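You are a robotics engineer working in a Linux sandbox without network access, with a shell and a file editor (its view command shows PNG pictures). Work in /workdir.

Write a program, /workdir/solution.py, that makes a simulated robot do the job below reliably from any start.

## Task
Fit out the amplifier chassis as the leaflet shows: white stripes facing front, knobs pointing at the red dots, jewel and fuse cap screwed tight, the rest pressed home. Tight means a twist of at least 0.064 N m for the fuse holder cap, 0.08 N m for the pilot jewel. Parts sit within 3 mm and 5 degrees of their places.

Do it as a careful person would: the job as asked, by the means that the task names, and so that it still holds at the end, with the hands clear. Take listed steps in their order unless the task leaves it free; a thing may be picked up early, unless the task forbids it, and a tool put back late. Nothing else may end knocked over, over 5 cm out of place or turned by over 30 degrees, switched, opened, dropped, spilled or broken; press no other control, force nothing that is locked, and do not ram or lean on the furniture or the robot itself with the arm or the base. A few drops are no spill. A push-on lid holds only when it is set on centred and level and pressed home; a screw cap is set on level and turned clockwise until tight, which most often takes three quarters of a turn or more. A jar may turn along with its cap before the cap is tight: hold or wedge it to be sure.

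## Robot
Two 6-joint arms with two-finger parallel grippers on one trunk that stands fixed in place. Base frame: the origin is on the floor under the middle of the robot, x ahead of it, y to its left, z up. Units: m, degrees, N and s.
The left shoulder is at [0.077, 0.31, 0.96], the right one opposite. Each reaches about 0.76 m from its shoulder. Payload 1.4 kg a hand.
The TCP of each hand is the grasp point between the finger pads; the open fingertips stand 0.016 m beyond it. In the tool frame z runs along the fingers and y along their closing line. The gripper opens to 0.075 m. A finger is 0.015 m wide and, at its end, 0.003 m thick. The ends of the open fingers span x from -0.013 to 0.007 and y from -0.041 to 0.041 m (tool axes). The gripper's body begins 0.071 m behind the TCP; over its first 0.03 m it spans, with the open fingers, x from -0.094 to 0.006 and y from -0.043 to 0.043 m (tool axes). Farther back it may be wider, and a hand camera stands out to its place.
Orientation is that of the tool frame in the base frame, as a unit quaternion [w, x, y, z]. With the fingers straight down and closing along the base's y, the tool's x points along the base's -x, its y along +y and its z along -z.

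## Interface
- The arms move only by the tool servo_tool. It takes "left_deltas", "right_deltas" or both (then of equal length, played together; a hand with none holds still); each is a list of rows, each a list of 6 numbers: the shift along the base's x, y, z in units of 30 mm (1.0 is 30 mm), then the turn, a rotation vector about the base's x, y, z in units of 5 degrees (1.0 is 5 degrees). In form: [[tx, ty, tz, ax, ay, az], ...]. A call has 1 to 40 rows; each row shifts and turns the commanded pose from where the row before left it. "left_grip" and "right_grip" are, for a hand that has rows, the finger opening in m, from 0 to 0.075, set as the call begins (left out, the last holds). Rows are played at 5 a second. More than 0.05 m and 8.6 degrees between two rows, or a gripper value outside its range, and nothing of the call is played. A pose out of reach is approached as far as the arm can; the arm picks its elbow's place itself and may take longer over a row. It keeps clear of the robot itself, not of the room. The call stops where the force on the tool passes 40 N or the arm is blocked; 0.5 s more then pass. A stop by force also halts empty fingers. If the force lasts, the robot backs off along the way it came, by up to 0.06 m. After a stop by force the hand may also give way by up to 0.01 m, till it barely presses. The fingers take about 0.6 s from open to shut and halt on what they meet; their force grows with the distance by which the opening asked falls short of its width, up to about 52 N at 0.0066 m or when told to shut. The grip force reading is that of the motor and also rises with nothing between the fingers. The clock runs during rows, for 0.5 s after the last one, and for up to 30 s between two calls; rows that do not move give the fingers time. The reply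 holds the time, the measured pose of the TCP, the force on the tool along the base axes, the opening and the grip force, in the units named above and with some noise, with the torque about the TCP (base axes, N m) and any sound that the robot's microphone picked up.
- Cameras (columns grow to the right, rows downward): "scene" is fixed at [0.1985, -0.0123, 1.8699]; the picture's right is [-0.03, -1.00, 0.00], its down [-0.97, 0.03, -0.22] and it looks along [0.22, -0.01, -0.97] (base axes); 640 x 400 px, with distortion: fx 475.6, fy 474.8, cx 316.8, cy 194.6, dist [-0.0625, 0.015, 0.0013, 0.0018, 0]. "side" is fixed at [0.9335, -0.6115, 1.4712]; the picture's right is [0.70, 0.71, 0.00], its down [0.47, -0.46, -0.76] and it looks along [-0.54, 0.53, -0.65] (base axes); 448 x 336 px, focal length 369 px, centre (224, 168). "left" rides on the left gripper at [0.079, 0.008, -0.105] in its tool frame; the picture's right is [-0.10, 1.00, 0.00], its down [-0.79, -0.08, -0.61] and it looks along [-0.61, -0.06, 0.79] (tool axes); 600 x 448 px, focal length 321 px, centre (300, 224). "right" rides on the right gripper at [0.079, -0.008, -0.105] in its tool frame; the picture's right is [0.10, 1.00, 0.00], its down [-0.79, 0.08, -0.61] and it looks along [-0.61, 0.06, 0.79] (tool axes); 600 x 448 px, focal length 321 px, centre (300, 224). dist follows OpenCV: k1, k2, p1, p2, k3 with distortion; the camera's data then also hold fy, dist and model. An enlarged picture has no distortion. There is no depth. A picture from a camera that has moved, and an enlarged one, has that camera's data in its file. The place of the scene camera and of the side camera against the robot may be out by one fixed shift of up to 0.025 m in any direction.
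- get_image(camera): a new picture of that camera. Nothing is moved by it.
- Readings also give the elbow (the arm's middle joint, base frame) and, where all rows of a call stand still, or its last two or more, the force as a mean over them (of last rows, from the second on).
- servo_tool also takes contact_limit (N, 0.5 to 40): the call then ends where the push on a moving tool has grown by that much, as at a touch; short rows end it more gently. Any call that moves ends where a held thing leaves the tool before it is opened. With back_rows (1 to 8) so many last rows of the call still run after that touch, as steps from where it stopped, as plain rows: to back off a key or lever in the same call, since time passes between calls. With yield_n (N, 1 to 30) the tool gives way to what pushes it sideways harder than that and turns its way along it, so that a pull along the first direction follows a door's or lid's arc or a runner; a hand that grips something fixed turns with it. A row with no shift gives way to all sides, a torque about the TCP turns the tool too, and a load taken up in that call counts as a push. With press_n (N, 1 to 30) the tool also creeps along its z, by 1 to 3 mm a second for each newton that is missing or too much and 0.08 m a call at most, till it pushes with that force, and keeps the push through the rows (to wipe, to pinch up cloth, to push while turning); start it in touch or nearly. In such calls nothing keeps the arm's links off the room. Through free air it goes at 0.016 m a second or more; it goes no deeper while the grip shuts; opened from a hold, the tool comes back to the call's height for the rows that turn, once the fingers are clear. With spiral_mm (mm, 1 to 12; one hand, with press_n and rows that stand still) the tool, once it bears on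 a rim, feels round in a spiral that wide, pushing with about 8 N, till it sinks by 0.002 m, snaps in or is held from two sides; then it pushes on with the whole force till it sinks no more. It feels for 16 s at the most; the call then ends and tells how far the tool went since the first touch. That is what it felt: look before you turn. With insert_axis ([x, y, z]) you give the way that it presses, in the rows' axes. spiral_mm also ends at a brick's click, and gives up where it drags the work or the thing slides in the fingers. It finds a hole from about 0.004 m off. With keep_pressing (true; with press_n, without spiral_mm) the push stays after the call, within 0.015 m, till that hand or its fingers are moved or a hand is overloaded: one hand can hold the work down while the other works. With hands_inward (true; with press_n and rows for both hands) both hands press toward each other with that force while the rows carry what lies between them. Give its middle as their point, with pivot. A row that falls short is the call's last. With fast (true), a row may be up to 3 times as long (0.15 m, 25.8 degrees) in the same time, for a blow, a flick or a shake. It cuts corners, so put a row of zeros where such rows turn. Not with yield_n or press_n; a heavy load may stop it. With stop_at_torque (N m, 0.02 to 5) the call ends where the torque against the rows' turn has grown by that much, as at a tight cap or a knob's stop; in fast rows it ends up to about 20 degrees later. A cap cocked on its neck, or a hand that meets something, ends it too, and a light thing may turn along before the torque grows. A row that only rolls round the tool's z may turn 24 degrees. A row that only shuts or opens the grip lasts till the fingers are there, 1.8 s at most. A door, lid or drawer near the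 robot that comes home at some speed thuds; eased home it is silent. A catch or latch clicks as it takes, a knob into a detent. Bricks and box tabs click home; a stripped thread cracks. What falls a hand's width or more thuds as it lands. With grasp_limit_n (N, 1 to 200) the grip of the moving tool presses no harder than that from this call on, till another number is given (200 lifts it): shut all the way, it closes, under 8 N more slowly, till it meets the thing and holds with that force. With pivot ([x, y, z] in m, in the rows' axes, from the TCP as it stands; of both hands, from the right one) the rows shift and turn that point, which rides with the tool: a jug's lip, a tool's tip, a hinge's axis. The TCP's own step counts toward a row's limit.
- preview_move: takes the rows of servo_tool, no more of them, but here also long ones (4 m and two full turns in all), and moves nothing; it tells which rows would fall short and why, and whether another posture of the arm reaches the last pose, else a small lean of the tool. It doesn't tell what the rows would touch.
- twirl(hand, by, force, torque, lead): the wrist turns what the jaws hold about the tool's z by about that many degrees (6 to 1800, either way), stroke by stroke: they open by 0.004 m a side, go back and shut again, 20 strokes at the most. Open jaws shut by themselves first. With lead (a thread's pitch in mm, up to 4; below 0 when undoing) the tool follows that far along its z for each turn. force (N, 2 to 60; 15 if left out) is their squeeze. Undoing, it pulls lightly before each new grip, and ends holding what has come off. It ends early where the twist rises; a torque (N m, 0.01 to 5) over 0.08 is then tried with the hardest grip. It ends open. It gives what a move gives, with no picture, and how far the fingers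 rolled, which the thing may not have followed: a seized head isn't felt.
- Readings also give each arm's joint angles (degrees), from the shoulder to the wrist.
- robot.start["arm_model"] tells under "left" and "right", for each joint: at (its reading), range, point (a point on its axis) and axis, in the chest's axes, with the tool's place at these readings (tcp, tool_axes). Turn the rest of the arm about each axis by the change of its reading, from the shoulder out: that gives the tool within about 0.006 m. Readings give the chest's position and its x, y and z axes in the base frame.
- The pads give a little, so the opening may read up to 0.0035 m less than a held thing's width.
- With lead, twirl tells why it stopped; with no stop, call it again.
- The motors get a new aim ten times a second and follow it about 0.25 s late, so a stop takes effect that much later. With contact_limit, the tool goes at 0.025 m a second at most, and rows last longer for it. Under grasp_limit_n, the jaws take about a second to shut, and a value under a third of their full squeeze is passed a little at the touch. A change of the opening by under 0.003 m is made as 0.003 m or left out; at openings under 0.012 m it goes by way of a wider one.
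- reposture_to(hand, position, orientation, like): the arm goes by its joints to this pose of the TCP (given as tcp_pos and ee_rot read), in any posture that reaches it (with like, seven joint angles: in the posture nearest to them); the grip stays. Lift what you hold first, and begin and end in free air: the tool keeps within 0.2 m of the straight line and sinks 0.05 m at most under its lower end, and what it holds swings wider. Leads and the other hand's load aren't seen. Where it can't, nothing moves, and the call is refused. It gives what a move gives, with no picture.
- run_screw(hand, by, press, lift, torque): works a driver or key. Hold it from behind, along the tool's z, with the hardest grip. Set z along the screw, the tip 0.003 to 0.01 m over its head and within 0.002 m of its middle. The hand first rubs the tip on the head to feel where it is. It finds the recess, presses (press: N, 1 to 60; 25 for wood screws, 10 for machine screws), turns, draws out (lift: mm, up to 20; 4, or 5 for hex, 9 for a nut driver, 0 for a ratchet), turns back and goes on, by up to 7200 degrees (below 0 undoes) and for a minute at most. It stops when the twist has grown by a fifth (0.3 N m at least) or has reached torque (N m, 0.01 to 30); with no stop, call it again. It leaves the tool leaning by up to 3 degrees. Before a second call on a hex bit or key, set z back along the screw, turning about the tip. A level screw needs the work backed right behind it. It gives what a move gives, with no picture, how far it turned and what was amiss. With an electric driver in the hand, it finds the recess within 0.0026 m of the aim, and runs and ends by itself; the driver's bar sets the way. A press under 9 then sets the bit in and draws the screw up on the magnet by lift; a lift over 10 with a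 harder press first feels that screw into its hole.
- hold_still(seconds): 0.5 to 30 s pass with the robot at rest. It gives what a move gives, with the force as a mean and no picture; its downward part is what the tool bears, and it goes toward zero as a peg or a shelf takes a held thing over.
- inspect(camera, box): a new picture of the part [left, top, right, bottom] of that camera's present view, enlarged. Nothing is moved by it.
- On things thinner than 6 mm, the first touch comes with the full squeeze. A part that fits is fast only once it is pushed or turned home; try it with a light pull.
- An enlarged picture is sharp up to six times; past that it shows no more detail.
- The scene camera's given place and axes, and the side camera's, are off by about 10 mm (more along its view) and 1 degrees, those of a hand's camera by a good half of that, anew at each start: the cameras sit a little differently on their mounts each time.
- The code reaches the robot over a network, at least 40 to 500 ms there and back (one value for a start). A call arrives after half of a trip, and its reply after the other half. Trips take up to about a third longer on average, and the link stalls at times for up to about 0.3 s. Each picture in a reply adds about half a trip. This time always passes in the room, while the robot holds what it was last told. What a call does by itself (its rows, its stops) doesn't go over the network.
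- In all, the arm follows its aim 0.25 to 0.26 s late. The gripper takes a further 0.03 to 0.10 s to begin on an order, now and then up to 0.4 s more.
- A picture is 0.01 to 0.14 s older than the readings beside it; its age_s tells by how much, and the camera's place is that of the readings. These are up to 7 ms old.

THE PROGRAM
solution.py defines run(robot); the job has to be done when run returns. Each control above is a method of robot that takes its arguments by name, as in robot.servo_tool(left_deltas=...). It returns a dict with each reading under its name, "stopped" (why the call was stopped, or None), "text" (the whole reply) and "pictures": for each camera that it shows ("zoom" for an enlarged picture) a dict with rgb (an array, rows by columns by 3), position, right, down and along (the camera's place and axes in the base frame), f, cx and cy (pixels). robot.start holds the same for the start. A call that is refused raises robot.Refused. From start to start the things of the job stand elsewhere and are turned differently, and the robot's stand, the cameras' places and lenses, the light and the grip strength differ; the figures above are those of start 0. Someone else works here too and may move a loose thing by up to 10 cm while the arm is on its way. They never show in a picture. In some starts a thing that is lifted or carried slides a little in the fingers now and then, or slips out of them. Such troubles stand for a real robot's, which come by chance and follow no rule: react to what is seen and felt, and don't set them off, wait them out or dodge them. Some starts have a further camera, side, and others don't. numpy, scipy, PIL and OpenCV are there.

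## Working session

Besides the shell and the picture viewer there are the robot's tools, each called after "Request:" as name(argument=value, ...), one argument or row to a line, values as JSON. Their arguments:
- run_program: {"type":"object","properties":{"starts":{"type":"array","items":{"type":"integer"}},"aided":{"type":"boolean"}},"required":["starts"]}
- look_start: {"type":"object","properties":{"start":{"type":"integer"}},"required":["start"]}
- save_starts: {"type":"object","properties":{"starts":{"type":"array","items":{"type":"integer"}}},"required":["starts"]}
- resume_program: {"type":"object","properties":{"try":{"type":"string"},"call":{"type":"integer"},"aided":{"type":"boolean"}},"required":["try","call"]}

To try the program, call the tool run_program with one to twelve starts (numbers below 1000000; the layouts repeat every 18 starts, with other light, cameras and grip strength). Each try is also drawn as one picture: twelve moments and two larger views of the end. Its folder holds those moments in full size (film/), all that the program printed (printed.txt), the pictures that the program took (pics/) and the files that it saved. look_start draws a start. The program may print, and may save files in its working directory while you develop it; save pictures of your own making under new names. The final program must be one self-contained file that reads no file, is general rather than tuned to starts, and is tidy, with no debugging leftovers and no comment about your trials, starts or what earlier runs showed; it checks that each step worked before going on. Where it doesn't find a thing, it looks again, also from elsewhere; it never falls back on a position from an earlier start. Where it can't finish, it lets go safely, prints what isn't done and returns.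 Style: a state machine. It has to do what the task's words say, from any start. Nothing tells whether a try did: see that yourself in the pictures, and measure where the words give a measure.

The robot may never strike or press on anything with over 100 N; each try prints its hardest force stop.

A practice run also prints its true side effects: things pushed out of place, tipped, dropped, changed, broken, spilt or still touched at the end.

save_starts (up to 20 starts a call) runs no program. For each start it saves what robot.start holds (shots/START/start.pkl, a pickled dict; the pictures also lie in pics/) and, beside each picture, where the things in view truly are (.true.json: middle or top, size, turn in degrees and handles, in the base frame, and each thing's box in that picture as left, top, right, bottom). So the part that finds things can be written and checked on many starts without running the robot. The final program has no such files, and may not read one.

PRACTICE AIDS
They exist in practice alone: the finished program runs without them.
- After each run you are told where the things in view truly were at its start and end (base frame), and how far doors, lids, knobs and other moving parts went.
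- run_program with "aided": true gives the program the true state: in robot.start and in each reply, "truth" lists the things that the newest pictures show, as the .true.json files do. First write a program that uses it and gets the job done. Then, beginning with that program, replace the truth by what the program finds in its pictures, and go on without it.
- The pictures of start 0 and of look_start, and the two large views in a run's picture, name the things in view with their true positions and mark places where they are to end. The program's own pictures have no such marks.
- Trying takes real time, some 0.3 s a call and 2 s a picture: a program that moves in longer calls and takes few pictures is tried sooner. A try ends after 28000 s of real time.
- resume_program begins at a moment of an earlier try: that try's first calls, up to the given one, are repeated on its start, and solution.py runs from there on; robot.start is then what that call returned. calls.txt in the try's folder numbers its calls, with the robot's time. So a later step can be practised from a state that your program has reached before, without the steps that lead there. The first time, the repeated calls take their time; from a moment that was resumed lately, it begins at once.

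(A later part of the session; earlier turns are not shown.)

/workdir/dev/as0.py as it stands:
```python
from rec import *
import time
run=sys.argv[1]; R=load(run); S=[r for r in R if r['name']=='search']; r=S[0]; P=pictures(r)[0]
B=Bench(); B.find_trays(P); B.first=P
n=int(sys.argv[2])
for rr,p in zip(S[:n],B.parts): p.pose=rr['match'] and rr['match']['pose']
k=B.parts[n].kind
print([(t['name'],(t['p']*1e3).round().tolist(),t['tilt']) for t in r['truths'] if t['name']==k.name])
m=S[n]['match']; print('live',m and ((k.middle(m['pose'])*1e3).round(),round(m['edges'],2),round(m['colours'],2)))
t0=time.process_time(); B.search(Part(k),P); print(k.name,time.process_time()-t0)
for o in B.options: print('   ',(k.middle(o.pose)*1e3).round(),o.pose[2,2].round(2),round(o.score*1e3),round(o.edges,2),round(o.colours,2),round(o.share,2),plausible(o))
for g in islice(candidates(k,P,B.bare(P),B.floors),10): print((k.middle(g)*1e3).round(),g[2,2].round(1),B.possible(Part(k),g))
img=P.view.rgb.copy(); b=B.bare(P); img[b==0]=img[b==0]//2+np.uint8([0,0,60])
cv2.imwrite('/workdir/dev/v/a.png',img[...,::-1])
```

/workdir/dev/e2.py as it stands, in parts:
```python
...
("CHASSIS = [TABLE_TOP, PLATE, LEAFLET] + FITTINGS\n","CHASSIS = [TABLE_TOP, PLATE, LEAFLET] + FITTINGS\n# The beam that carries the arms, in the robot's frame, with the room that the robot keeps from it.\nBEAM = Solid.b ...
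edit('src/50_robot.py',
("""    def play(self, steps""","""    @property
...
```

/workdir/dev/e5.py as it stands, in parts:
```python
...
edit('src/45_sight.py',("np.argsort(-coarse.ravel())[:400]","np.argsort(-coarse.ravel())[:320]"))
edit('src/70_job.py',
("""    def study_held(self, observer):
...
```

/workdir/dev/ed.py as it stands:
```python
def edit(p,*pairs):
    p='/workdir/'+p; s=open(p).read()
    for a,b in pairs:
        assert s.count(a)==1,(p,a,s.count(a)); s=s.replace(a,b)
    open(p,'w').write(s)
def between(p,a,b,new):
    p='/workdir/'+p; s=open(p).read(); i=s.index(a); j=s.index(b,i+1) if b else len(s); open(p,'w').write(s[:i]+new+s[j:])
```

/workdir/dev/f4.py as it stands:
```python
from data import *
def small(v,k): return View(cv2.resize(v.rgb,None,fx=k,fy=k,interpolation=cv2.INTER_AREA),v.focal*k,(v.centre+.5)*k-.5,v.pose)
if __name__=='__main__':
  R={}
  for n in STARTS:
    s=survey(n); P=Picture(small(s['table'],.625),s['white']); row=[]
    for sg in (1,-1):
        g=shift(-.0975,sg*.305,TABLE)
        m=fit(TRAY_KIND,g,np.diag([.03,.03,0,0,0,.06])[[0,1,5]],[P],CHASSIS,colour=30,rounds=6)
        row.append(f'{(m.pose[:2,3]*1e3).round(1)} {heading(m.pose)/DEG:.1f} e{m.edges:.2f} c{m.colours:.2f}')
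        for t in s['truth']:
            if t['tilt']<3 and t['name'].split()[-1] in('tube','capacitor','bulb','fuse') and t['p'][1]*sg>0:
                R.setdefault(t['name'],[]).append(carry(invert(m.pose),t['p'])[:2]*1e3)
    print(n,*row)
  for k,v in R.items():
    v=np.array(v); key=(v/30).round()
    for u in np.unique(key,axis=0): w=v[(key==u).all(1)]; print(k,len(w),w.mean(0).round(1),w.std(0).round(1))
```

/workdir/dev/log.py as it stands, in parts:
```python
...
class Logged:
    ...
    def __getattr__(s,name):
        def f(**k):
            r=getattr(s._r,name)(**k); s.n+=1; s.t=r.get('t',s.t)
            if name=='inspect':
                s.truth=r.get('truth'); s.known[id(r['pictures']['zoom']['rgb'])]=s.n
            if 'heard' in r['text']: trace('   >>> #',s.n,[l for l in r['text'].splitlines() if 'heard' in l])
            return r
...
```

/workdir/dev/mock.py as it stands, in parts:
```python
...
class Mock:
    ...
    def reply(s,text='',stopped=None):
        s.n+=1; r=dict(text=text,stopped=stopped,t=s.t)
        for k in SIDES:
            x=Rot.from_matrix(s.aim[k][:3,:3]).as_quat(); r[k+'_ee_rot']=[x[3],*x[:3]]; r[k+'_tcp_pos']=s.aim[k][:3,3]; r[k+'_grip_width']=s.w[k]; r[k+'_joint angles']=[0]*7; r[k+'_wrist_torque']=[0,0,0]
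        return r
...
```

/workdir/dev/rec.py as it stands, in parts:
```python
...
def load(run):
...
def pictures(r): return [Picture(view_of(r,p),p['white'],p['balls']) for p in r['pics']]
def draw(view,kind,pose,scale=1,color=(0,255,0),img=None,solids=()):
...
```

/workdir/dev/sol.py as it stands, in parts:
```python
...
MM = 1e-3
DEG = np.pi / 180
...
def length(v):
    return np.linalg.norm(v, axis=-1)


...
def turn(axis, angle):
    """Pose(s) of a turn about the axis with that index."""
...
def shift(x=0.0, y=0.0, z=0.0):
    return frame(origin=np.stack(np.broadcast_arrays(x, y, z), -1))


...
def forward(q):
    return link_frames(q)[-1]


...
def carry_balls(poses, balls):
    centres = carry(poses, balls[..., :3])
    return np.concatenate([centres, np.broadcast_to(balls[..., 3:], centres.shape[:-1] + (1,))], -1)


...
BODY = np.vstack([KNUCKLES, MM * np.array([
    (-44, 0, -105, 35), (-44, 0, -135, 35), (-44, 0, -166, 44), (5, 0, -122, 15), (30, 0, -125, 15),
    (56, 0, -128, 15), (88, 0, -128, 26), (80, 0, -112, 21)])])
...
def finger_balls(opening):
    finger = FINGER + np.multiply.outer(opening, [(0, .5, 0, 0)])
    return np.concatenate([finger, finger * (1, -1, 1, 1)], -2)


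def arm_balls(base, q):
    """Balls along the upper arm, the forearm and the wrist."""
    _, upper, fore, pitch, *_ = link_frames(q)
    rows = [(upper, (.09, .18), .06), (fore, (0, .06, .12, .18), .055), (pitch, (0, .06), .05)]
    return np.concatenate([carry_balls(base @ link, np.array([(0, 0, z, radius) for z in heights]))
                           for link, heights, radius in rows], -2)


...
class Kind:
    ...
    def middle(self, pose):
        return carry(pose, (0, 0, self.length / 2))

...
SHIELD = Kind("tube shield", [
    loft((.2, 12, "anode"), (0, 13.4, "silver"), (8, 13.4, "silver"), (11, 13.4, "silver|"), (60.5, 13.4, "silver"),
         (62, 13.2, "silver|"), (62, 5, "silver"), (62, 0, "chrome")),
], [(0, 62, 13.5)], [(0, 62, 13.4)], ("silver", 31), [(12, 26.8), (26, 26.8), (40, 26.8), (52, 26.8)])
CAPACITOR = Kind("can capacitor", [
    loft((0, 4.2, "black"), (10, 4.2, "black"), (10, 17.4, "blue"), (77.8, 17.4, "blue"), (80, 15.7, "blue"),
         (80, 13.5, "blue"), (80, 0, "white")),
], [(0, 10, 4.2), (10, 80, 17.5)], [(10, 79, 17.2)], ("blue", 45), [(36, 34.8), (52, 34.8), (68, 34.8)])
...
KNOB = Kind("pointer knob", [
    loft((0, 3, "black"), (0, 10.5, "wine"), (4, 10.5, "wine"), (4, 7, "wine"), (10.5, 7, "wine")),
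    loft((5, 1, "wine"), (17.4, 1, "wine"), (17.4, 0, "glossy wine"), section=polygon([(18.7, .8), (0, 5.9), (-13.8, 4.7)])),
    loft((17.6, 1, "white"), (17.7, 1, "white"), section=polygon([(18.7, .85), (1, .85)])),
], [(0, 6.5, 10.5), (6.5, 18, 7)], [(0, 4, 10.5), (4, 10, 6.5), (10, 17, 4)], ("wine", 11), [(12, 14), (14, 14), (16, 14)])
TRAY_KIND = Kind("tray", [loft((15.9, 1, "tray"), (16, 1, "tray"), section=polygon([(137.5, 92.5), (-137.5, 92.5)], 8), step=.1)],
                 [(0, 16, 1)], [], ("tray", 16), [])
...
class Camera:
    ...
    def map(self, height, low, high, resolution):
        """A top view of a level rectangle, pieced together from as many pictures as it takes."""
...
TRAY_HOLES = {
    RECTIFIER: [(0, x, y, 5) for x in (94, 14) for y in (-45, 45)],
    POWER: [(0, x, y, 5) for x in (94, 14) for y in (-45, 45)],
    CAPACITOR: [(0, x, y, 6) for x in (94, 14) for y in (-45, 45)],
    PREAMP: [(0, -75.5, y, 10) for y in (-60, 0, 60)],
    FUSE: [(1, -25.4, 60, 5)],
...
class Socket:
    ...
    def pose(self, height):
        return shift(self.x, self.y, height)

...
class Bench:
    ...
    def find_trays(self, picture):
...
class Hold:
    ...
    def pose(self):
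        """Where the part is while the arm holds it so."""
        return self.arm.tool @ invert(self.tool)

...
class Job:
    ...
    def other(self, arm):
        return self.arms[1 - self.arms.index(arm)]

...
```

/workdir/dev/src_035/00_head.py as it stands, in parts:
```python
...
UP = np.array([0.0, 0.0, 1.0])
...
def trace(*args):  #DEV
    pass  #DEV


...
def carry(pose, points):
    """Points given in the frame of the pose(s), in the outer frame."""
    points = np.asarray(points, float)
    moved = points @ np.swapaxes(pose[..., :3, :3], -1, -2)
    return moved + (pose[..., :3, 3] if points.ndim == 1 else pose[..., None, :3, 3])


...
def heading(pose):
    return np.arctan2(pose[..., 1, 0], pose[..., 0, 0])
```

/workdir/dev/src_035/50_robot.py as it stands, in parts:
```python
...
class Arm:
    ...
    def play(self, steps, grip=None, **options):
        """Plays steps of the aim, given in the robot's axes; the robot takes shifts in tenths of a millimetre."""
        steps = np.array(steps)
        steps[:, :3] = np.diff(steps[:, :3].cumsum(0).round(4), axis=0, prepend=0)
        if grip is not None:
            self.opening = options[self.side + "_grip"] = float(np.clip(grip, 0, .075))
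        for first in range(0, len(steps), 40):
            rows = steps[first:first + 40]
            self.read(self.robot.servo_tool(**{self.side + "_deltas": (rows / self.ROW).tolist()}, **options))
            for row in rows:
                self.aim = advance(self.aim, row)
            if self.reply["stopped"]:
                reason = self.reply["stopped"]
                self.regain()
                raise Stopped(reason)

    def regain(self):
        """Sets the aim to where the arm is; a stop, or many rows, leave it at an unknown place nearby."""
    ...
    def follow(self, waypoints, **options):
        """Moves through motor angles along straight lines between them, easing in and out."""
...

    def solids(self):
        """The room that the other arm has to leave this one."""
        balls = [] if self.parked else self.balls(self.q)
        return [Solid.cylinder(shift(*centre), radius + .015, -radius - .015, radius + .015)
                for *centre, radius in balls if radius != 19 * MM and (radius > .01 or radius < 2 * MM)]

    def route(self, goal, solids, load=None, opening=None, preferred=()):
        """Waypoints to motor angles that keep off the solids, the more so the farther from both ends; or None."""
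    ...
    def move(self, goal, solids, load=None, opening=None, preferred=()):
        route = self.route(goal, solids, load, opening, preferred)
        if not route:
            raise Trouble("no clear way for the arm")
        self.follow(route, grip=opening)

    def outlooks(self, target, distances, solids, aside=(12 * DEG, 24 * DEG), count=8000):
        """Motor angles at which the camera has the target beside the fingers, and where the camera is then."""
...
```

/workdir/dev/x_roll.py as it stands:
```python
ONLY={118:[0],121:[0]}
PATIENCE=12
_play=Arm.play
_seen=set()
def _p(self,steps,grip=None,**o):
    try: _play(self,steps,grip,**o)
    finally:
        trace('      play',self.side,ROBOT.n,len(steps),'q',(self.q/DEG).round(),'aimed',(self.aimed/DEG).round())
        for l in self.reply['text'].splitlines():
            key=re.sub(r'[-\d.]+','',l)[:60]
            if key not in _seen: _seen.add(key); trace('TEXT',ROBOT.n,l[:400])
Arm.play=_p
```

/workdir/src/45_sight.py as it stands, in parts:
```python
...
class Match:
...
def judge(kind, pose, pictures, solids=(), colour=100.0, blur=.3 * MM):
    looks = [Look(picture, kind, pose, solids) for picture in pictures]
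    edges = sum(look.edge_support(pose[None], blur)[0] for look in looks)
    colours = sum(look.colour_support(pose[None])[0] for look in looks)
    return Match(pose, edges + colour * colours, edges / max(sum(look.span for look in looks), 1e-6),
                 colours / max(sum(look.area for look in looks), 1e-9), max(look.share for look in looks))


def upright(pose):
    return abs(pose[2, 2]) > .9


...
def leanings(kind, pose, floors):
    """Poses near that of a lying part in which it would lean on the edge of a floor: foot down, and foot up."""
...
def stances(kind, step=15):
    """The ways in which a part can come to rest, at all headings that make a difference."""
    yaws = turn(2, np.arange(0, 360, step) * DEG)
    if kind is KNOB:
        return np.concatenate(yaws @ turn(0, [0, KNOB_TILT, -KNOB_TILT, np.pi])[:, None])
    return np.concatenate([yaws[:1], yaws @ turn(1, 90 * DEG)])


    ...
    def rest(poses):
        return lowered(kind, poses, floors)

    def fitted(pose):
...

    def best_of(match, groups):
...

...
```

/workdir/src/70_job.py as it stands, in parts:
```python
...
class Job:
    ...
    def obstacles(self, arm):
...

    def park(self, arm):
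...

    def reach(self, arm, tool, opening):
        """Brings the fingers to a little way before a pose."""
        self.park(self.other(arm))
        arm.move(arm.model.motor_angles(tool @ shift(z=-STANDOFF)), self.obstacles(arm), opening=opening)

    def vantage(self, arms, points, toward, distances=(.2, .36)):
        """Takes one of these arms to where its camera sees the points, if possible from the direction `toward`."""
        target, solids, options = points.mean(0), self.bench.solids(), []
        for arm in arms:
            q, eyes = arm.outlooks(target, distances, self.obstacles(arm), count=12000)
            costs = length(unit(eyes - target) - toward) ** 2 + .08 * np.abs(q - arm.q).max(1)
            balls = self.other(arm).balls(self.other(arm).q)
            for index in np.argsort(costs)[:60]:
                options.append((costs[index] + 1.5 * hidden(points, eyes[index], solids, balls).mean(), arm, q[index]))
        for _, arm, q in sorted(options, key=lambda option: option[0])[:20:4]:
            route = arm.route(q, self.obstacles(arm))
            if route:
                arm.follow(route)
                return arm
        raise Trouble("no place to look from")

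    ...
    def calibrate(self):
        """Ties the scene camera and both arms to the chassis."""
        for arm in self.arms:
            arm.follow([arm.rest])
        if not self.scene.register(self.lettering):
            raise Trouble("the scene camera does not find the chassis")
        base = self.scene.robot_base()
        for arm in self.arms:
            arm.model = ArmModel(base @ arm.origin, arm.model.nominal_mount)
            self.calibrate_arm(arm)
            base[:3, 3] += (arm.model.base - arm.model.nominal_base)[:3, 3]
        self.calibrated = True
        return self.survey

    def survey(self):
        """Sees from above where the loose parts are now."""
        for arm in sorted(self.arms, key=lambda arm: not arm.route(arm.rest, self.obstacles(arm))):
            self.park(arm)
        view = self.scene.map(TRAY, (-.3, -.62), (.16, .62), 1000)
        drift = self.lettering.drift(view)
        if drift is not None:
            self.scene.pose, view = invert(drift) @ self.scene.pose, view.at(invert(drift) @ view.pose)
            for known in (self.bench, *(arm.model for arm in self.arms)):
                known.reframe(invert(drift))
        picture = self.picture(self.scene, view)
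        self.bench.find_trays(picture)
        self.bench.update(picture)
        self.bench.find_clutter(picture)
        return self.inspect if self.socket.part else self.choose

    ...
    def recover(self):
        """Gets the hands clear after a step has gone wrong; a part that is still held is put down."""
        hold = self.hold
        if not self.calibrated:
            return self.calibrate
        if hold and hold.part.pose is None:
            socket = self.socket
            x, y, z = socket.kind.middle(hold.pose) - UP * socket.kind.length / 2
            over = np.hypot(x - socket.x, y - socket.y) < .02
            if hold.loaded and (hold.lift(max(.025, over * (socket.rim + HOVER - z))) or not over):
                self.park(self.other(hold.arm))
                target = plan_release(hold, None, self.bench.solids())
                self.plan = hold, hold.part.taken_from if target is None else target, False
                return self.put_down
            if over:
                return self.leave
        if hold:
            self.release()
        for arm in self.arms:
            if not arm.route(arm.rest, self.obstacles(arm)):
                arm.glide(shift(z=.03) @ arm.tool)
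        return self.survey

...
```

```bash
cd /workdir/runs; for d in 035_start121 036_start121; do grep -e 'search rect' -e 'refit rect' -e 'seen rect' $d/trace.txt | head -5 | cut -c1-175; done; echo; n=$(grep -n '^== inspect rectifier tube #218' 036_start121/trace.txt | cut -d: -f1); head -$n 036_start121/trace.txt | grep -v -e refit -e drift -e gone -e 'search [^r]' -e bead -e sink -e eased | tail -62 | sed 's/\] \[.*//' | cut -c1-170
```

```text
  search rectifier tube [-134.7  419.8  -39.5] ax [-0.99  0.13  0.  ] e0.29 c0.72 s1.00 ERR [-0.7 -0.2  0.5] tilt 90/90 yaw -4.0
  refit rectifier tube [-134.9  419.7  -39.4] ax [-0.99  0.13  0.01] e0.34 c0.69 s1.00 moved [-0.3 -0.1  0. ] 0d ERR [-0.9 -0.3  0.6] tilt 90/90 yaw -4.0
  seen rectifier tube [-135.1  419.9  -39.2] ax [-0.99  0.12  0.  ] e0.35 c0.72 s1.00 moved [-0.1  0.2  0.2] 2d ERR [-1.1 -0.1  0.8] tilt 90/90 yaw -4.0
  refit rectifier tube [-135.   420.   -39.5] ax [-0.99  0.13  0.  ] e0.23 c0.63 s1.00 moved [-0.   0.3 -0. ] 0d ERR [-1.   0.   0.5] tilt 90/90 yaw -4.0
  seen rectifier tube [-136.6  420.8  -38.6] ax [-0.99  0.13  0.  ] e0.20 c0.53 s1.00 moved [-1.7  0.8  0.8] 0d ERR [-2.6  0.8  1.4] tilt 90/90 yaw -4.0
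  search rectifier tube [-135.2  417.   -31.8] ax [-0.96  0.2  -0.18] e0.38 c0.70 s1.00 ERR [-1.2 -3.   8.2] tilt 100/90 yaw -4.0
  refit rectifier tube [-135.   416.9  -31.8] ax [-0.96  0.2  -0.18] e0.25 c0.67 s1.00 moved [ 0.2 -0.  -0. ] 0d ERR [-1.  -3.1  8.2] tilt 100/90 yaw -4.0
  seen rectifier tube [-134.8  417.3  -32.5] ax [-0.96  0.2  -0.18] e0.26 c0.67 s1.00 moved [ 0.2  0.3 -0.7] 1d ERR [-0.8 -2.7  7.5] tilt 101/90 yaw -4.0
  refit rectifier tube [-135.  417.  -32.] ax [-0.96  0.2  -0.17] e0.14 c0.53 s1.00 moved [ 0.1  0.1 -0.2] 0d ERR [-1. -3.  8.] tilt 100/90 yaw -4.0
  seen rectifier tube [-136.2  416.7  -34.1] ax [-0.96  0.23 -0.15] e0.09 c0.21 s1.00 moved [-1.2 -0.3 -2.1] 2d ERR [-2.2 -3.3  5.9] tilt 99/90 yaw -4.0

    approach 23 off [-1.1 -1.3 -1.  -0.4  0.2  0. ]
      play left 177 2 q [ 39.  37.  98.   8. -40.  31.] aimed [ 38.  38.  98.   9. -40.  31.
    approach 11 off [ 0.2  0.2  1.2  0.2 -0.2 -0. ]
      play left 178 2 q [ 37.  39.  98.   6. -40.  30.] aimed [ 37.  39.  97.   7. -39.  30.
    approach 0 off [ 0.7 -0.8 -0.3  0.2 -0.1 -0.1]
      play left 179 1 q [ 38.  39.  97.   8. -40.  30.] aimed [ 38.  39.  97.   7. -39.  30.
      play left 180 1 q [ 38.  39.  98.   6. -40.  30.] aimed [ 38.  39.  98.   6. -40.  30.
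      play left 181 2 q [ 38.  39.  98.   6. -40.  30.] aimed [ 38.  39.  98.   6. -40.  30.
  grip 35.7 of 36.8 off [ 0.5 -0.6 -2.2  0.2 -0.  -0. ]
      play left 182 3 q [ 38.  34.  97.  12. -40.  30.] aimed [ 38.  34.  97.  12. -40.  30.
== seat rectifier tube #182 t=428
      play left 183 26 q [-34.  72.  16.  58.  46. 114.] aimed [-34.  73.  16.  58.  47. 114.
      play right 184 23 q [  9.  28.  66.  29.  50. -68.] aimed [  9.  28.  66.  29.  50. -68.
  bearings right 10 [ 0.5 -0.5 -0.5  0.  -0.  -0.1]
  held rectifier tube [60.2 49.9 86.1] ax [0.01 0.02 1.  ] e0.16 c0.56 s1.00 moved [ 0.   0.1 -2.1] 1d ERR [ 1.2 -0.1  1.1] tilt 1/1 yaw -161.0
      play left 188 2 q [-34.  73.  16.  57.  47. 114.] aimed [-34.  72.  17.  56.  48. 114.
      play left 189 2 q [-34.  73.  18.  56.  47. 114.] aimed [-34.  72.  19.  55.  48. 114.
    approach 13 off [-1.2  1.6 -7.   0.1  1.2  0. ]
      play left 190 2 q [-34.  72.  20.  53.  47. 114.] aimed [-34.  71.  20.  53.  48. 114.
    approach 7 off [ 0.5  0.3 -0.6 -0.2 -0.2  0.1]
      play left 191 2 q [-34.  72.  22.  52.  47. 114.] aimed [-34.  72.  21.  52.  48. 114.
    approach 4 off [-0.1  0.4 -1.1 -0.1 -0.1 -0.1]
      play left 192 34 q [-34.  73.  20.  52.  47. 114.] aimed [-34.  73.  21.  53.  47. 114.
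    rubbed [0. 0.
  felt [-1.2 -1.8  4.6]
      play left 193 3 q [-34.  73.  23.  51.  47. 114.] aimed [-34.  73.  22.  51.  47. 114.
      play left 194 2 q [-34.  73.  22.  51.  47. 114.] aimed [-34.  72.  22.  51.  48. 114.
      play left 195 3 q [-34.  73.  22.  51.  47. 114.] aimed [-34.  74.  23.  52.  45. 114.
      play left 196 2 q [-34.  73.  22.  51.  47. 114.] aimed [-34.  73.  21.  51.  48. 114.
      play left 197 4 q [-34.  73.  21.  51.  47. 114.] aimed [-34.  76.  23.  54.  42. 114.
      play left 198 3 q [-34.  74.  21.  51.  48. 114.] aimed [-34.  73.  21.  51.  47. 114.
  held rectifier tube [58.6 48.2 58.5] ax [-0. -0.  1.] e0.16 c0.56 s1.00 moved [-0.6  0.   0.7] 0d ERR [-0.4 -1.8  1.5] tilt 0/1 yaw -160.0
      play left 201 1 q [-34.  73.  22.  51.  47. 114.] aimed [-34.  73.  21.  51.  47. 114.
      play left 202 3 q [-36.  71.  22.  55.  48. 112.] aimed [-38.  69.  21.  59.  48. 109.
== inspect rectifier tube #202 t=465
      play left 203 10 q [-44.  42.  83.  -0.  47.  62.] aimed [-47.  39.  82.   5.  49.  59.
  bearings left 10 [ 0.1  0.3  0.1  0.   0.  -0. ]
  seated rectifier tube [60.1 49.2 57.1] ax [ 0.   -0.01  1.  ] e0.18 c0.73 s0.99 moved [ 0.1 -0.8  0.6] 1d ERR [ 0.1 -0.8  0.1] tilt 1/0 yaw -160.0
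  stripe 0.03 at -12.0
  angle 140.0
== fasten rectifier tube #205 t=467
  stroke -85 of -140 left slant 49 [ 0.  1. 59.]
      play right 206 23 q [-80.  -5.  75.  60.   0.  -0.] aimed [-80.  -5.  75.  60.   0.  -0.
      play left 208 16 q [-28.  55.  41.  32.  37. -41.] aimed [-30.  53.  42.  35.  38. -43.
      play left 209 2 q [-27.  57.  40.  31.  37. -40.] aimed [-29.  55.  40.  34.  38. -42.
    approach 36 off [ 13.3  11.6 -14.5  -0.1  -0.2  -0. ]
      play left 210 2 q [-27.  58.  38.  34.  37. -41.] aimed [-30.  55.  39.  37.  38. -43.
    approach 23 off [ 1.9  3.7 -2.7 -0.1  0.4  0. ]
      play left 211 2 q [-27.  60.  35.  34.  37. -41.] aimed [-29.  57.  37.  36.  38. -42.
    approach 11 off [ 0.4 -3.1  2.5 -0.2 -0.2  0.1]
      play left 212 2 q [-27.  61.  34.  34.  36. -40.] aimed [-28.  59.  35.  35.  38. -41.
    approach 0 off [-1.2 -1.8  0.1 -0.   0.1  0. ]
      play left 213 1 q [-26.  61.  34.  33.  36. -40.] aimed [-28.  59.  35.  35.  38. -41.
      play left 214 2 q [-26.  62.  33.  34.  36. -40.] aimed [-28.  59.  35.  35.  38. -41.
  grip 35.9 of 36.8 off [-0.   0.1  0.7  0.   0.2  0.1]
      play left 215 11 q [-11.  63.  31.  34. -37.  36.] aimed [-13.  60.  39.  29. -34.  35.
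    twist left 0.8
      play left 216 1 q [-11.  63.  31.  34. -37.  35.] aimed [-13.  59.  40.  28. -33.  35.
    twist left 0.4
      play left 217 1 q [-11.  64.  31.  32. -35.  35.] aimed [-13.  59.  40.  28. -33.  35.
      play left 218 3 q [ -8.  61.  33.  36. -40.  40.] aimed [ -8.  55.  40.  34. -37.  38.
== inspect rectifier tube #218 t=492
```

```bash
cd /workdir/dev; python3 - <<'E'
from ed import *
between('src/45_sight.py','    def best_of(match, groups):','    matches = sorted([match, fitted(kind.flipped','''    def best_of(match, groups, margin=1):
        starts = [max(poses, key=lambda pose: judge(kind, pose, pictures, solids, blur=MM).score) for poses in groups if len(poses)]
        return max([match, *map(fitted, starts)], key=lambda other: other.score * (margin if other is match else 1))

    match = fitted(guess)
    if kind is KNOB:
        return best_of(match, np.split(rest(shift(*kind.middle(match.pose)) @ stances(kind, 20) @ shift(z=-kind.length / 2)), 4))
    if not upright(guess):
        axis = match.pose[:3, 2]
        if abs(axis[2]) > .1 and kind is not SHIELD:
            flat = turn(2, np.arctan2(axis[1], axis[0])) @ turn(1, 90 * DEG)
            match = best_of(match, [[shift(*kind.middle(match.pose)) @ flat @ shift(z=-kind.length / 2)]])
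        match = best_of(match, leanings(kind, match.pose, floors), 1.2)
    elif kind is not SHIELD:
        return match
''')
E
cd ..; sed -i 's/ONLY={118:\[0\],121:\[0\]}/ONLY={118:[0],121:[0]}/' dev/x_roll.py; python3 dev/build.py log.py x_roll.py
```

```text
2566 lines
```

Request:
run_program(
  starts=[118,121],
  aided=true,
)

```text
start 118: the program ran to its end; ended at 195 s after 132 calls; force stops 0; side effects: none; picture: runs/037_start118/film.png
truly, at the start (base frame, m): mains fuse middle [0.463, -0.195, 0.761], turned -90.0 degrees; rectifier tube middle [0.611, 0.515, 0.759], turned 77.0 degrees; power tube middle [0.656, 0.267, 0.755], turned -55.0 degrees; power tube middle [0.503, 0.31, 0.791], turned -90.0 degrees; preamp tube middle [0.339, 0.358, 0.75], turned -90.0 degrees; preamp tube middle [0.469, 0.482, 0.75], turned -130.0 degrees; preamp tube middle [0.369, 0.462, 0.75], turned 179.0 degrees; tube shield middle [0.682, -0.169, 0.754], turned -116.0 degrees; tube shield middle [0.603, -0.148, 0.754], turned 92.0 degrees; tube shield middle [0.58, -0.335, 0.769], turned 137.0 degrees; can capacitor middle [0.503, 0.4, 0.786], turned -90.0 degrees; pilot bulb middle [0.463, -0.275, 0.76], turned -90.0 degrees; fuse holder cap middle [0.384, -0.215, 0.766], turned -27.0 degrees; pilot jewel middle [0.407, -0.314, 0.768], turned 36.0 degrees; pointer knob middle [0.525, -0.195, 0.765], turned -90.0 degrees; pointer knob middle [0.525, -0.255, 0.765], turned -90.0 degrees
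truly, at the end (base frame, m): rectifier tube middle [0.645, 0.1, 0.855], turned 30.0 degrees; power tube middle [0.656, 0.267, 0.755], turned -55.0 degrees; power tube middle [0.503, 0.31, 0.791], turned -90.0 degrees; preamp tube middle [0.339, 0.358, 0.75], turned -90.0 degrees; preamp tube middle [0.469, 0.482, 0.75], turned -130.0 degrees; preamp tube middle [0.369, 0.462, 0.75], turned 179.0 degrees; tube shield middle [0.682, -0.169, 0.754], turned -116.0 degrees; tube shield middle [0.603, -0.148, 0.754], turned 92.0 degrees; tube shield middle [0.58, -0.335, 0.769], turned 137.0 degrees; can capacitor middle [0.503, 0.4, 0.786], turned -90.0 degrees; pilot bulb middle [0.463, -0.275, 0.76], turned -90.0 degrees; fuse holder cap middle [0.384, -0.215, 0.766], turned -27.0 degrees; pilot jewel middle [0.407, -0.314, 0.768], turned 36.0 degrees; pointer knob middle [0.525, -0.195, 0.765], turned -90.0 degrees; pointer knob middle [0.525, -0.255, 0.765], turned -90.0 degrees; pointer knob middle [0.525, -0.315, 0.765], turned -90.0 degrees
Not done: rectifier tube

start 121: the program ran to its end; ended at 196 s after 110 calls; force stops 0; side effects: none; picture: runs/037_start121/film.png
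truly, at the start (base frame, m): mains fuse middle [0.463, -0.195, 0.761], turned -90.0 degrees; rectifier tube middle [0.451, 0.47, 0.758], turned -4.0 degrees; power tube middle [0.665, 0.356, 0.755], turned -175.0 degrees; power tube middle [0.508, 0.311, 0.791], turned -87.0 degrees; preamp tube middle [0.367, 0.465, 0.75], turned 151.0 degrees; preamp tube middle [0.416, 0.351, 0.779], turned -87.0 degrees; preamp tube middle [0.325, 0.303, 0.75], turned -141.0 degrees; tube shield middle [0.649, -0.26, 0.754], turned -87.0 degrees; tube shield middle [0.659, -0.185, 0.754], turned -74.0 degrees; tube shield middle [0.574, -0.324, 0.77], turned 132.0 degrees; can capacitor middle [0.503, 0.401, 0.786], turned -87.0 degrees; pilot bulb middle [0.463, -0.275, 0.76], turned -90.0 degrees; fuse holder cap middle [0.403, -0.215, 0.766], turned -90.0 degrees; pilot jewel middle [0.403, -0.3, 0.772], turned -90.0 degrees; pointer knob middle [0.525, -0.195, 0.765], turned -90.0 degrees; pointer knob middle [0.506, -0.248, 0.765], turned 6.0 degrees
truly, at the end (base frame, m): mains fuse middle [0.463, -0.195, 0.761], turned -90.0 degrees; rectifier tube middle [0.645, 0.099, 0.855], turned -162.0 degrees; power tube middle [0.665, 0.356, 0.755], turned -175.0 degrees; power tube middle [0.508, 0.311, 0.791], turned -87.0 degrees; preamp tube middle [0.367, 0.465, 0.75], turned 151.0 degrees; preamp tube middle [0.416, 0.351, 0.779], turned -87.0 degrees; preamp tube middle [0.325, 0.303, 0.75], turned -141.0 degrees; tube shield middle [0.649, -0.26, 0.754], turned -87.0 degrees; tube shield middle [0.659, -0.185, 0.754], turned -74.0 degrees; tube shield middle [0.574, -0.324, 0.77], turned 132.0 degrees; can capacitor middle [0.503, 0.401, 0.786], turned -87.0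 degrees; pilot bulb middle [0.463, -0.275, 0.76], turned -90.0 degrees; fuse holder cap middle [0.403, -0.215, 0.766], turned -90.0 degrees; pilot jewel middle [0.403, -0.3, 0.772], turned -90.0 degrees; pointer knob middle [0.525, -0.195, 0.765], turned -90.0 degrees; pointer knob middle [0.506, -0.248, 0.765], turned 6.0 degrees
Not done: rectifier tube
```

```bash
cd /workdir/runs; for d in 037_start118 037_start121; do echo "-- $d"; grep '^TEXT' $d/trace.txt | grep -v -e _tcp_ -e _ee_rot -e _force -e torque -e _width -e angles -e elbow -e chest | cut -c1-420; grep '^!!' $d/trace.txt; done
```

```text
-- 037_start118
TEXT 1 t: 3.3
TEXT 1 left joints allow a turn about the tool's z of: [120.0, -120.0]
TEXT 2 right joints allow a turn about the tool's z of: [120.0, -120.0]
TEXT 67 left_mean force: [1.54, 1.16, -0.12]
TEXT 67 right_mean force: [-0.22, -0.29, -0.11]
TEXT 109 left hand out of reach, approached as far as the arm can: row 1 (row 1: the arm would meet the other arm; short by 0.007 m and 0.0 degrees)
!! Trouble something is in the hand's way #116 
-- 037_start121
TEXT 1 t: 4.3
TEXT 1 left joints allow a turn about the tool's z of: [120.0, -120.0]
TEXT 2 right joints allow a turn about the tool's z of: [120.0, -120.0]
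TEXT 65 left_mean force: [0.02, 0.81, 0.18]
TEXT 65 right_mean force: [0.25, -0.47, 0.46]
TEXT 86 left hand out of reach, approached as far as the arm can: row 3 (row 3: the arm would meet the other arm; short by 0.012 m and 0.0 degrees)
!! Trouble something is in the hand's way #94 
```

```bash
cd /workdir/runs; for d in 037_start118 037_start121; do n=$(grep -n 'TEXT.*out of reach' $d/trace.txt | cut -d: -f1); head -$n $d/trace.txt | grep 'play right' | tail -1; head -$n $d/trace.txt | grep 'play left' | tail -3; done; grep 'play right' 036_start118/trace.txt | sed -n 10,16p | cut -c1-70; cd ../dev; cat > cl.py <<'E'
from rec import *
def balls(side,q,opening=.045):
    base=shift(.06,.3*side,.96); q=np.array(q)*DEG
    hand=np.vstack([finger_balls(opening),BODY]); nf=len(finger_balls(0))
    b=np.concatenate([carry_balls(base@forward(q),hand),arm_balls(base,q)])
    return b,['finger']*nf+['knuckle']*12+['body%d'%i for i in range(8)]+['upper']*2+['fore%d'%i for i in range(4)]+['pitch0','pitch1']
def cl(ql,qr):
    a,na=balls(1,ql); b,nb=balls(-1,qr,.075)
    d=length(a[:,None,:3]-b[:,:3])-a[:,None,3]-b[:,3]; out=[]
    for k in np.argsort(d.ravel()):
        i,j=np.unravel_index(k,d.shape); key=(na[i],nb[j])
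        if key not in [o[0] for o in out]: out.append((key,round(d[i,j]*1e3)))
        if len(out)>4: break
    print(out)
if __name__=='__main__':
    cl([-36,71,22,55,48,112],[9,28,66,29,50,-68]); cl([-34,73,22,51,47,114],[9,28,66,29,50,-68]); cl([-44,42,83,0,47,62],[9,28,66,29,50,-68])
E
python3 cl.py
```

```text
      play right 70 19 q [ 2. 32. 77. 17. 60. 79.] aimed [ 2. 32. 77. 18. 60. 79.]
      play left 107 1 q [-33.  75.  19.  52.  45. 113.] aimed [-33.  74.  19.  51.  45. 114.]
      play left 108 3 q [-36.  71.  20.  58.  46. 108.] aimed [-36.  70.  20.  59.  46. 108.]
      play left 109 10 q [-37.  70.  20.  60.  46. 108.] aimed [-46.  46.  79.   3.  50.  75.]
      play right 68 22 q [  7.  45.  41.  50.  49. -52.] aimed [  7.  45.  41.  50.  50. -53.]
      play left 82 3 q [-35.  73.  21.  52.  47. 113.] aimed [-35.  73.  20.  52.  47. 113.]
      play left 85 1 q [-34.  73.  21.  52.  47. 113.] aimed [-35.  73.  20.  52.  47. 113.]
      play left 86 3 q [-37.  71.  21.  58.  48. 109.] aimed [-38.  70.  20.  61.  48. 108.]
      play right 48 12 q [ 54.  26.  68.  47. -35.  82.] aimed [ 54.  
      play right 50 23 q [-80.  -5.  75.  60.   0.  -0.] aimed [-80.  
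      play right 70 19 q [ 2. 32. 77. 17. 60. 80.] aimed [ 2. 32. 77. 
      play right 123 19 q [-80.  -4.  75.  60.  -0.   1.] aimed [-80. 
[(('pitch1', 'finger'), 40), (('body2', 'finger'), 45), (('pitch0', 'finger'), 50), (('body1', 'finger'), 70), (('pitch0', 'knuckle'), 70)]
[(('pitch1', 'finger'), 51), (('body2', 'finger'), 58), (('pitch0', 'finger'), 63), (('body1', 'finger'), 88), (('pitch0', 'knuckle'), 90)]
[(('finger', 'finger'), 86), (('knuckle', 'finger'), 86), (('body0', 'finger'), 117), (('pitch1', 'finger'), 118), (('body2', 'finger'), 120)]
```

```bash
cd /workdir/dev; export OMP_NUM_THREADS=1 OPENBLAS_NUM_THREADS=1; grep -n "class Trouble" -A8 ../src/00_head.py; python3 - <<'E'
from ed import *
edit('src/50_robot.py',
('''            if self.reply["stopped"]:
                reason = self.reply["stopped"]
                self.regain()
''','''            short = [line for line in self.reply["text"].splitlines() if "out of reach" in line]
            reason = self.reply["stopped"] or "".join(short)  # a row that falls short ends the call too
            if reason:
                self.regain()
'''),
('''    def solids(self):
        """The room that the other arm has to leave this one."""''','''    def solids(self, margin=.035):
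        """The room that the other arm has to leave this one."""'''),
("radius + .015, -radius - .015, radius + .015)","radius + margin, -radius - margin, radius + margin)"))
edit('src/70_job.py',
('''    def reach(self''','''    def park_both(self):
        """Parks both arms; if one is in the other's way, that one goes first."""
        for arm in self.arms:
            with suppress(Trouble):
                self.park(arm)
        for arm in self.arms:
            self.park(arm)

    def reach(self'''),
("q, eyes = arm.outlooks(target, distances, self.obstacles(arm), count=12000)","q, eyes = arm.outlooks(target, distances, solids + self.other(arm).solids(.07), count=12000)"),
('''            route = arm.route(q, self.obstacles(arm))
            if route:
                arm.follow(route)
                return arm
''','''            with suppress(Trouble):
                arm.move(q, self.obstacles(arm))
                return arm
'''),
('''        for arm in sorted(self.arms, key=lambda arm: not arm.route(arm.rest, self.obstacles(arm))):
            self.park(arm)
''','''        self.park_both()
'''),
('''        for arm in self.arms:
            self.park(arm)
        arm = self.vantage(self.arms, points, UP, (.25, .42))''','''        self.park_both()
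        arm = self.vantage(self.arms, points, UP, (.25, .42))'''),
('''        if hold and hold.part.pose is None:
            socket = self.socket
''','''        if hold:
            with suppress(Trouble):
                self.park(self.other(hold.arm))
        if hold and hold.part.pose is None:
            socket = self.socket
'''),
('''                self.park(self.other(hold.arm))
                target = plan_release''','''                target = plan_release'''),
('''                    for arm in self.arms:
                        self.park(arm)
                    break''','''                    self.park_both()
                    break'''))
edit('dev/log.py',("            if 'heard' in r['text']:","            if 'out of reach' in r['text']: trace('   ??? #',s.n,[l for l in r['text'].splitlines() if 'out of reach' in l])\n            if 'heard' in r['text']:"))
E
cd ..; python3 dev/build.py log.py; cd dev; python3 as0.py 035_start122 0 | head -12; python3 - <<'E'
from rec import *
R=load('035_start122'); r=[r for r in R if r['name']=='search'][0]; P=pictures(r)[0]; B=Bench(); B.find_trays(P)
for t in B.trays: print((t[:3,3]*1e3).round(1),round(heading(t)/DEG,1))
for tray,*pl in TRAY_HOLES[CAPACITOR]: print((carry(B.trays[0],MM*np.array(pl))*1e3).round(1))
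im=draw(P.view,TRAY_KIND,B.trays[0]); cv2.imwrite('v/a.png',im[...,::-1])
E
```

```text
23:class Trouble(Exception):
24-    """A step did not work out; the state machine looks again and goes on from what it sees."""
25-
26-
27-class Stopped(Trouble):
28-    """The robot cut a move short."""
29-
30-
31-def trace(*args):  #DEV
2561 lines
[('can capacitor', [-101.0, 337.0, -12.0], 0)]
live (array([-104.,  331.,   -2.]), np.float64(0.27), np.float64(0.83))
can capacitor 1.050089272
    [-103.  331.   -2.] 1.0 278 0.24 0.82 1.0 True
    [-100.  341.  -24.] -0.0 81 0.11 0.16 1.0 False
    [-99. 337. -23.] 0.03 60 0.06 0.14 1.0 False
    [ 154. -396.  -18.] 1.0 36 0.23 0.34 0.32 True
    [-99. 340. -24.] -0.01 82 0.11 0.16 1.0 False
[-103.  332.   -2.] 1.0 True
[-97. 339. -24.] 0.0 True
[-102.  340.  -24.] 0.0 True
[ 145. -397.  -18.] 1.0 True
[-100.7  292.4  -58. ] -0.5
[ -97.2 -304.7  -58. ] 0.2
[ -7.1 246.6 -52. ]
[ -6.3 336.6 -52. ]
[-87.1 247.3 -52. ]
[-86.3 337.3 -52. ]
```

```bash
cd /workdir; ls; ls dev | head -80; wc -l src/*; ls runs | tail -30
```

```text
dev
pics
runs
shots
solution.py
src
start0
004_start0.loc
004_start4.loc
ang.py
as0.py
as1.py
b0.py
base0.py
bench.pkl
bench_new.pkl
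bench_old.pkl
build.py
cal0.py
cal1.py
cal2.py
ch.py
cl.py
cmpb.py
data.py
dr.py
drops.py
dropsum.py
e1.py
e2.py
e3.py
e4.py
e5.py
e_1.py
e_2.py
ed.py
f0.py
f1.py
f2.py
f3.py
f4.py
f5.py
f6.py
f7.py
fits0.pkl
fr0.py
fr1.py
fr2.py
fu.py
g0.py
g1.py
geo0.py
geo1.py
hs.pkl
hs.py
ink_a.npy
ink_b.npy
jac.py
k0.py
k1.py
kin0.py
kn.py
kn2.py
ld.py
ln.py
ln2.py
ln3.py
loc0.py
log.py
m_cal.py
m_cal2.py
m_cal3.py
m_survey.py
mock.out
mock.py
mont.py
only.py
ortho0.py
ortho_a.npy
ortho_b.npy
p0.py
p1.py
plot.py
q1.py
re1.py
rec.py
s0.py
   120 src/00_head.py
   136 src/10_kin.py
   209 src/20_view.py
   108 src/30_room.py
   163 src/40_parts.py
   318 src/45_sight.py
   318 src/50_robot.py
   245 src/55_bench.py
   184 src/58_hold.py
   198 src/60_plan.py
   476 src/70_job.py
  2475 total
033_start54
033_start68
034_start100
034_start101
034_start102
034_start103
034_start104
034_start105
034_start106
034_start107
034_start108
034_start109
034_start110
034_start111
035_start112
035_start113
035_start114
035_start115
035_start116
035_start117
035_start118
035_start119
035_start120
035_start121
035_start122
035_start123
036_start118
036_start121
037_start118
037_start121
```

```bash
cd /workdir; cat dev/build.py
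```

```text
"""build.py [main.py] : concatenates src/ (+ dev logging unless 'final') into solution.py and dev/sol.py"""
import sys,glob,base64,zlib,textwrap,re,numpy as np
def source():
    s=''.join(open(f).read() for f in sorted(glob.glob('/workdir/src/*.py')))
    ink=np.load('/workdir/dev/ink_b.npy')>.45
    b=base64.b64encode(zlib.compress(np.packbits(ink).tobytes(),9)).decode()
    s=s.replace('@@LETTERING@@','\n'.join(textwrap.wrap(b,116)))
    for m in set(re.findall(r'@@(\w+)@@',s)): s=s.replace(f'@@{m}@@',open(f'/workdir/dev/{m}.txt').read().strip())
    return s
if __name__=='__main__':
    s=source(); open('/workdir/dev/sol.py','w').write(s)
    if sys.argv[1:]==['final']:
        s=''.join(l for l in s.splitlines(True) if '#DEV' not in l)
        s=re.sub(r'\n{4,}','\n\n\n',s); open('/workdir/solution.py','w').write(s.rstrip()+'\n')
    elif sys.argv[1:]:
        for f in sys.argv[1:]: s+='\n'+open('/workdir/dev/'+f).read()
        open('/workdir/solution.py','w').write(s)
    print(len(s.splitlines()),'lines')
```

```bash
cd /workdir; python3 dev/build.py log.py; cd dev; export OMP_NUM_THREADS=1 OPENBLAS_NUM_THREADS=1; (python3 mock.py 20 28 2>&1 | tail -12 | cut -c1-220)
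```

```text
2561 lines
20 done 17 t=1837 calls 982 cpu 42 calibrate:75 survey:136 choose:4 pick:260 seat:729 inspect:49 fasten:294 tick_off:0 put_down:47 screw:234
28 done 17 t=1984 calls 1053 cpu 51 calibrate:73 survey:171 choose:5 pick:324 put_down:97 seat:727 inspect:53 fasten:279 tick_off:0 drag:19 screw:225
```

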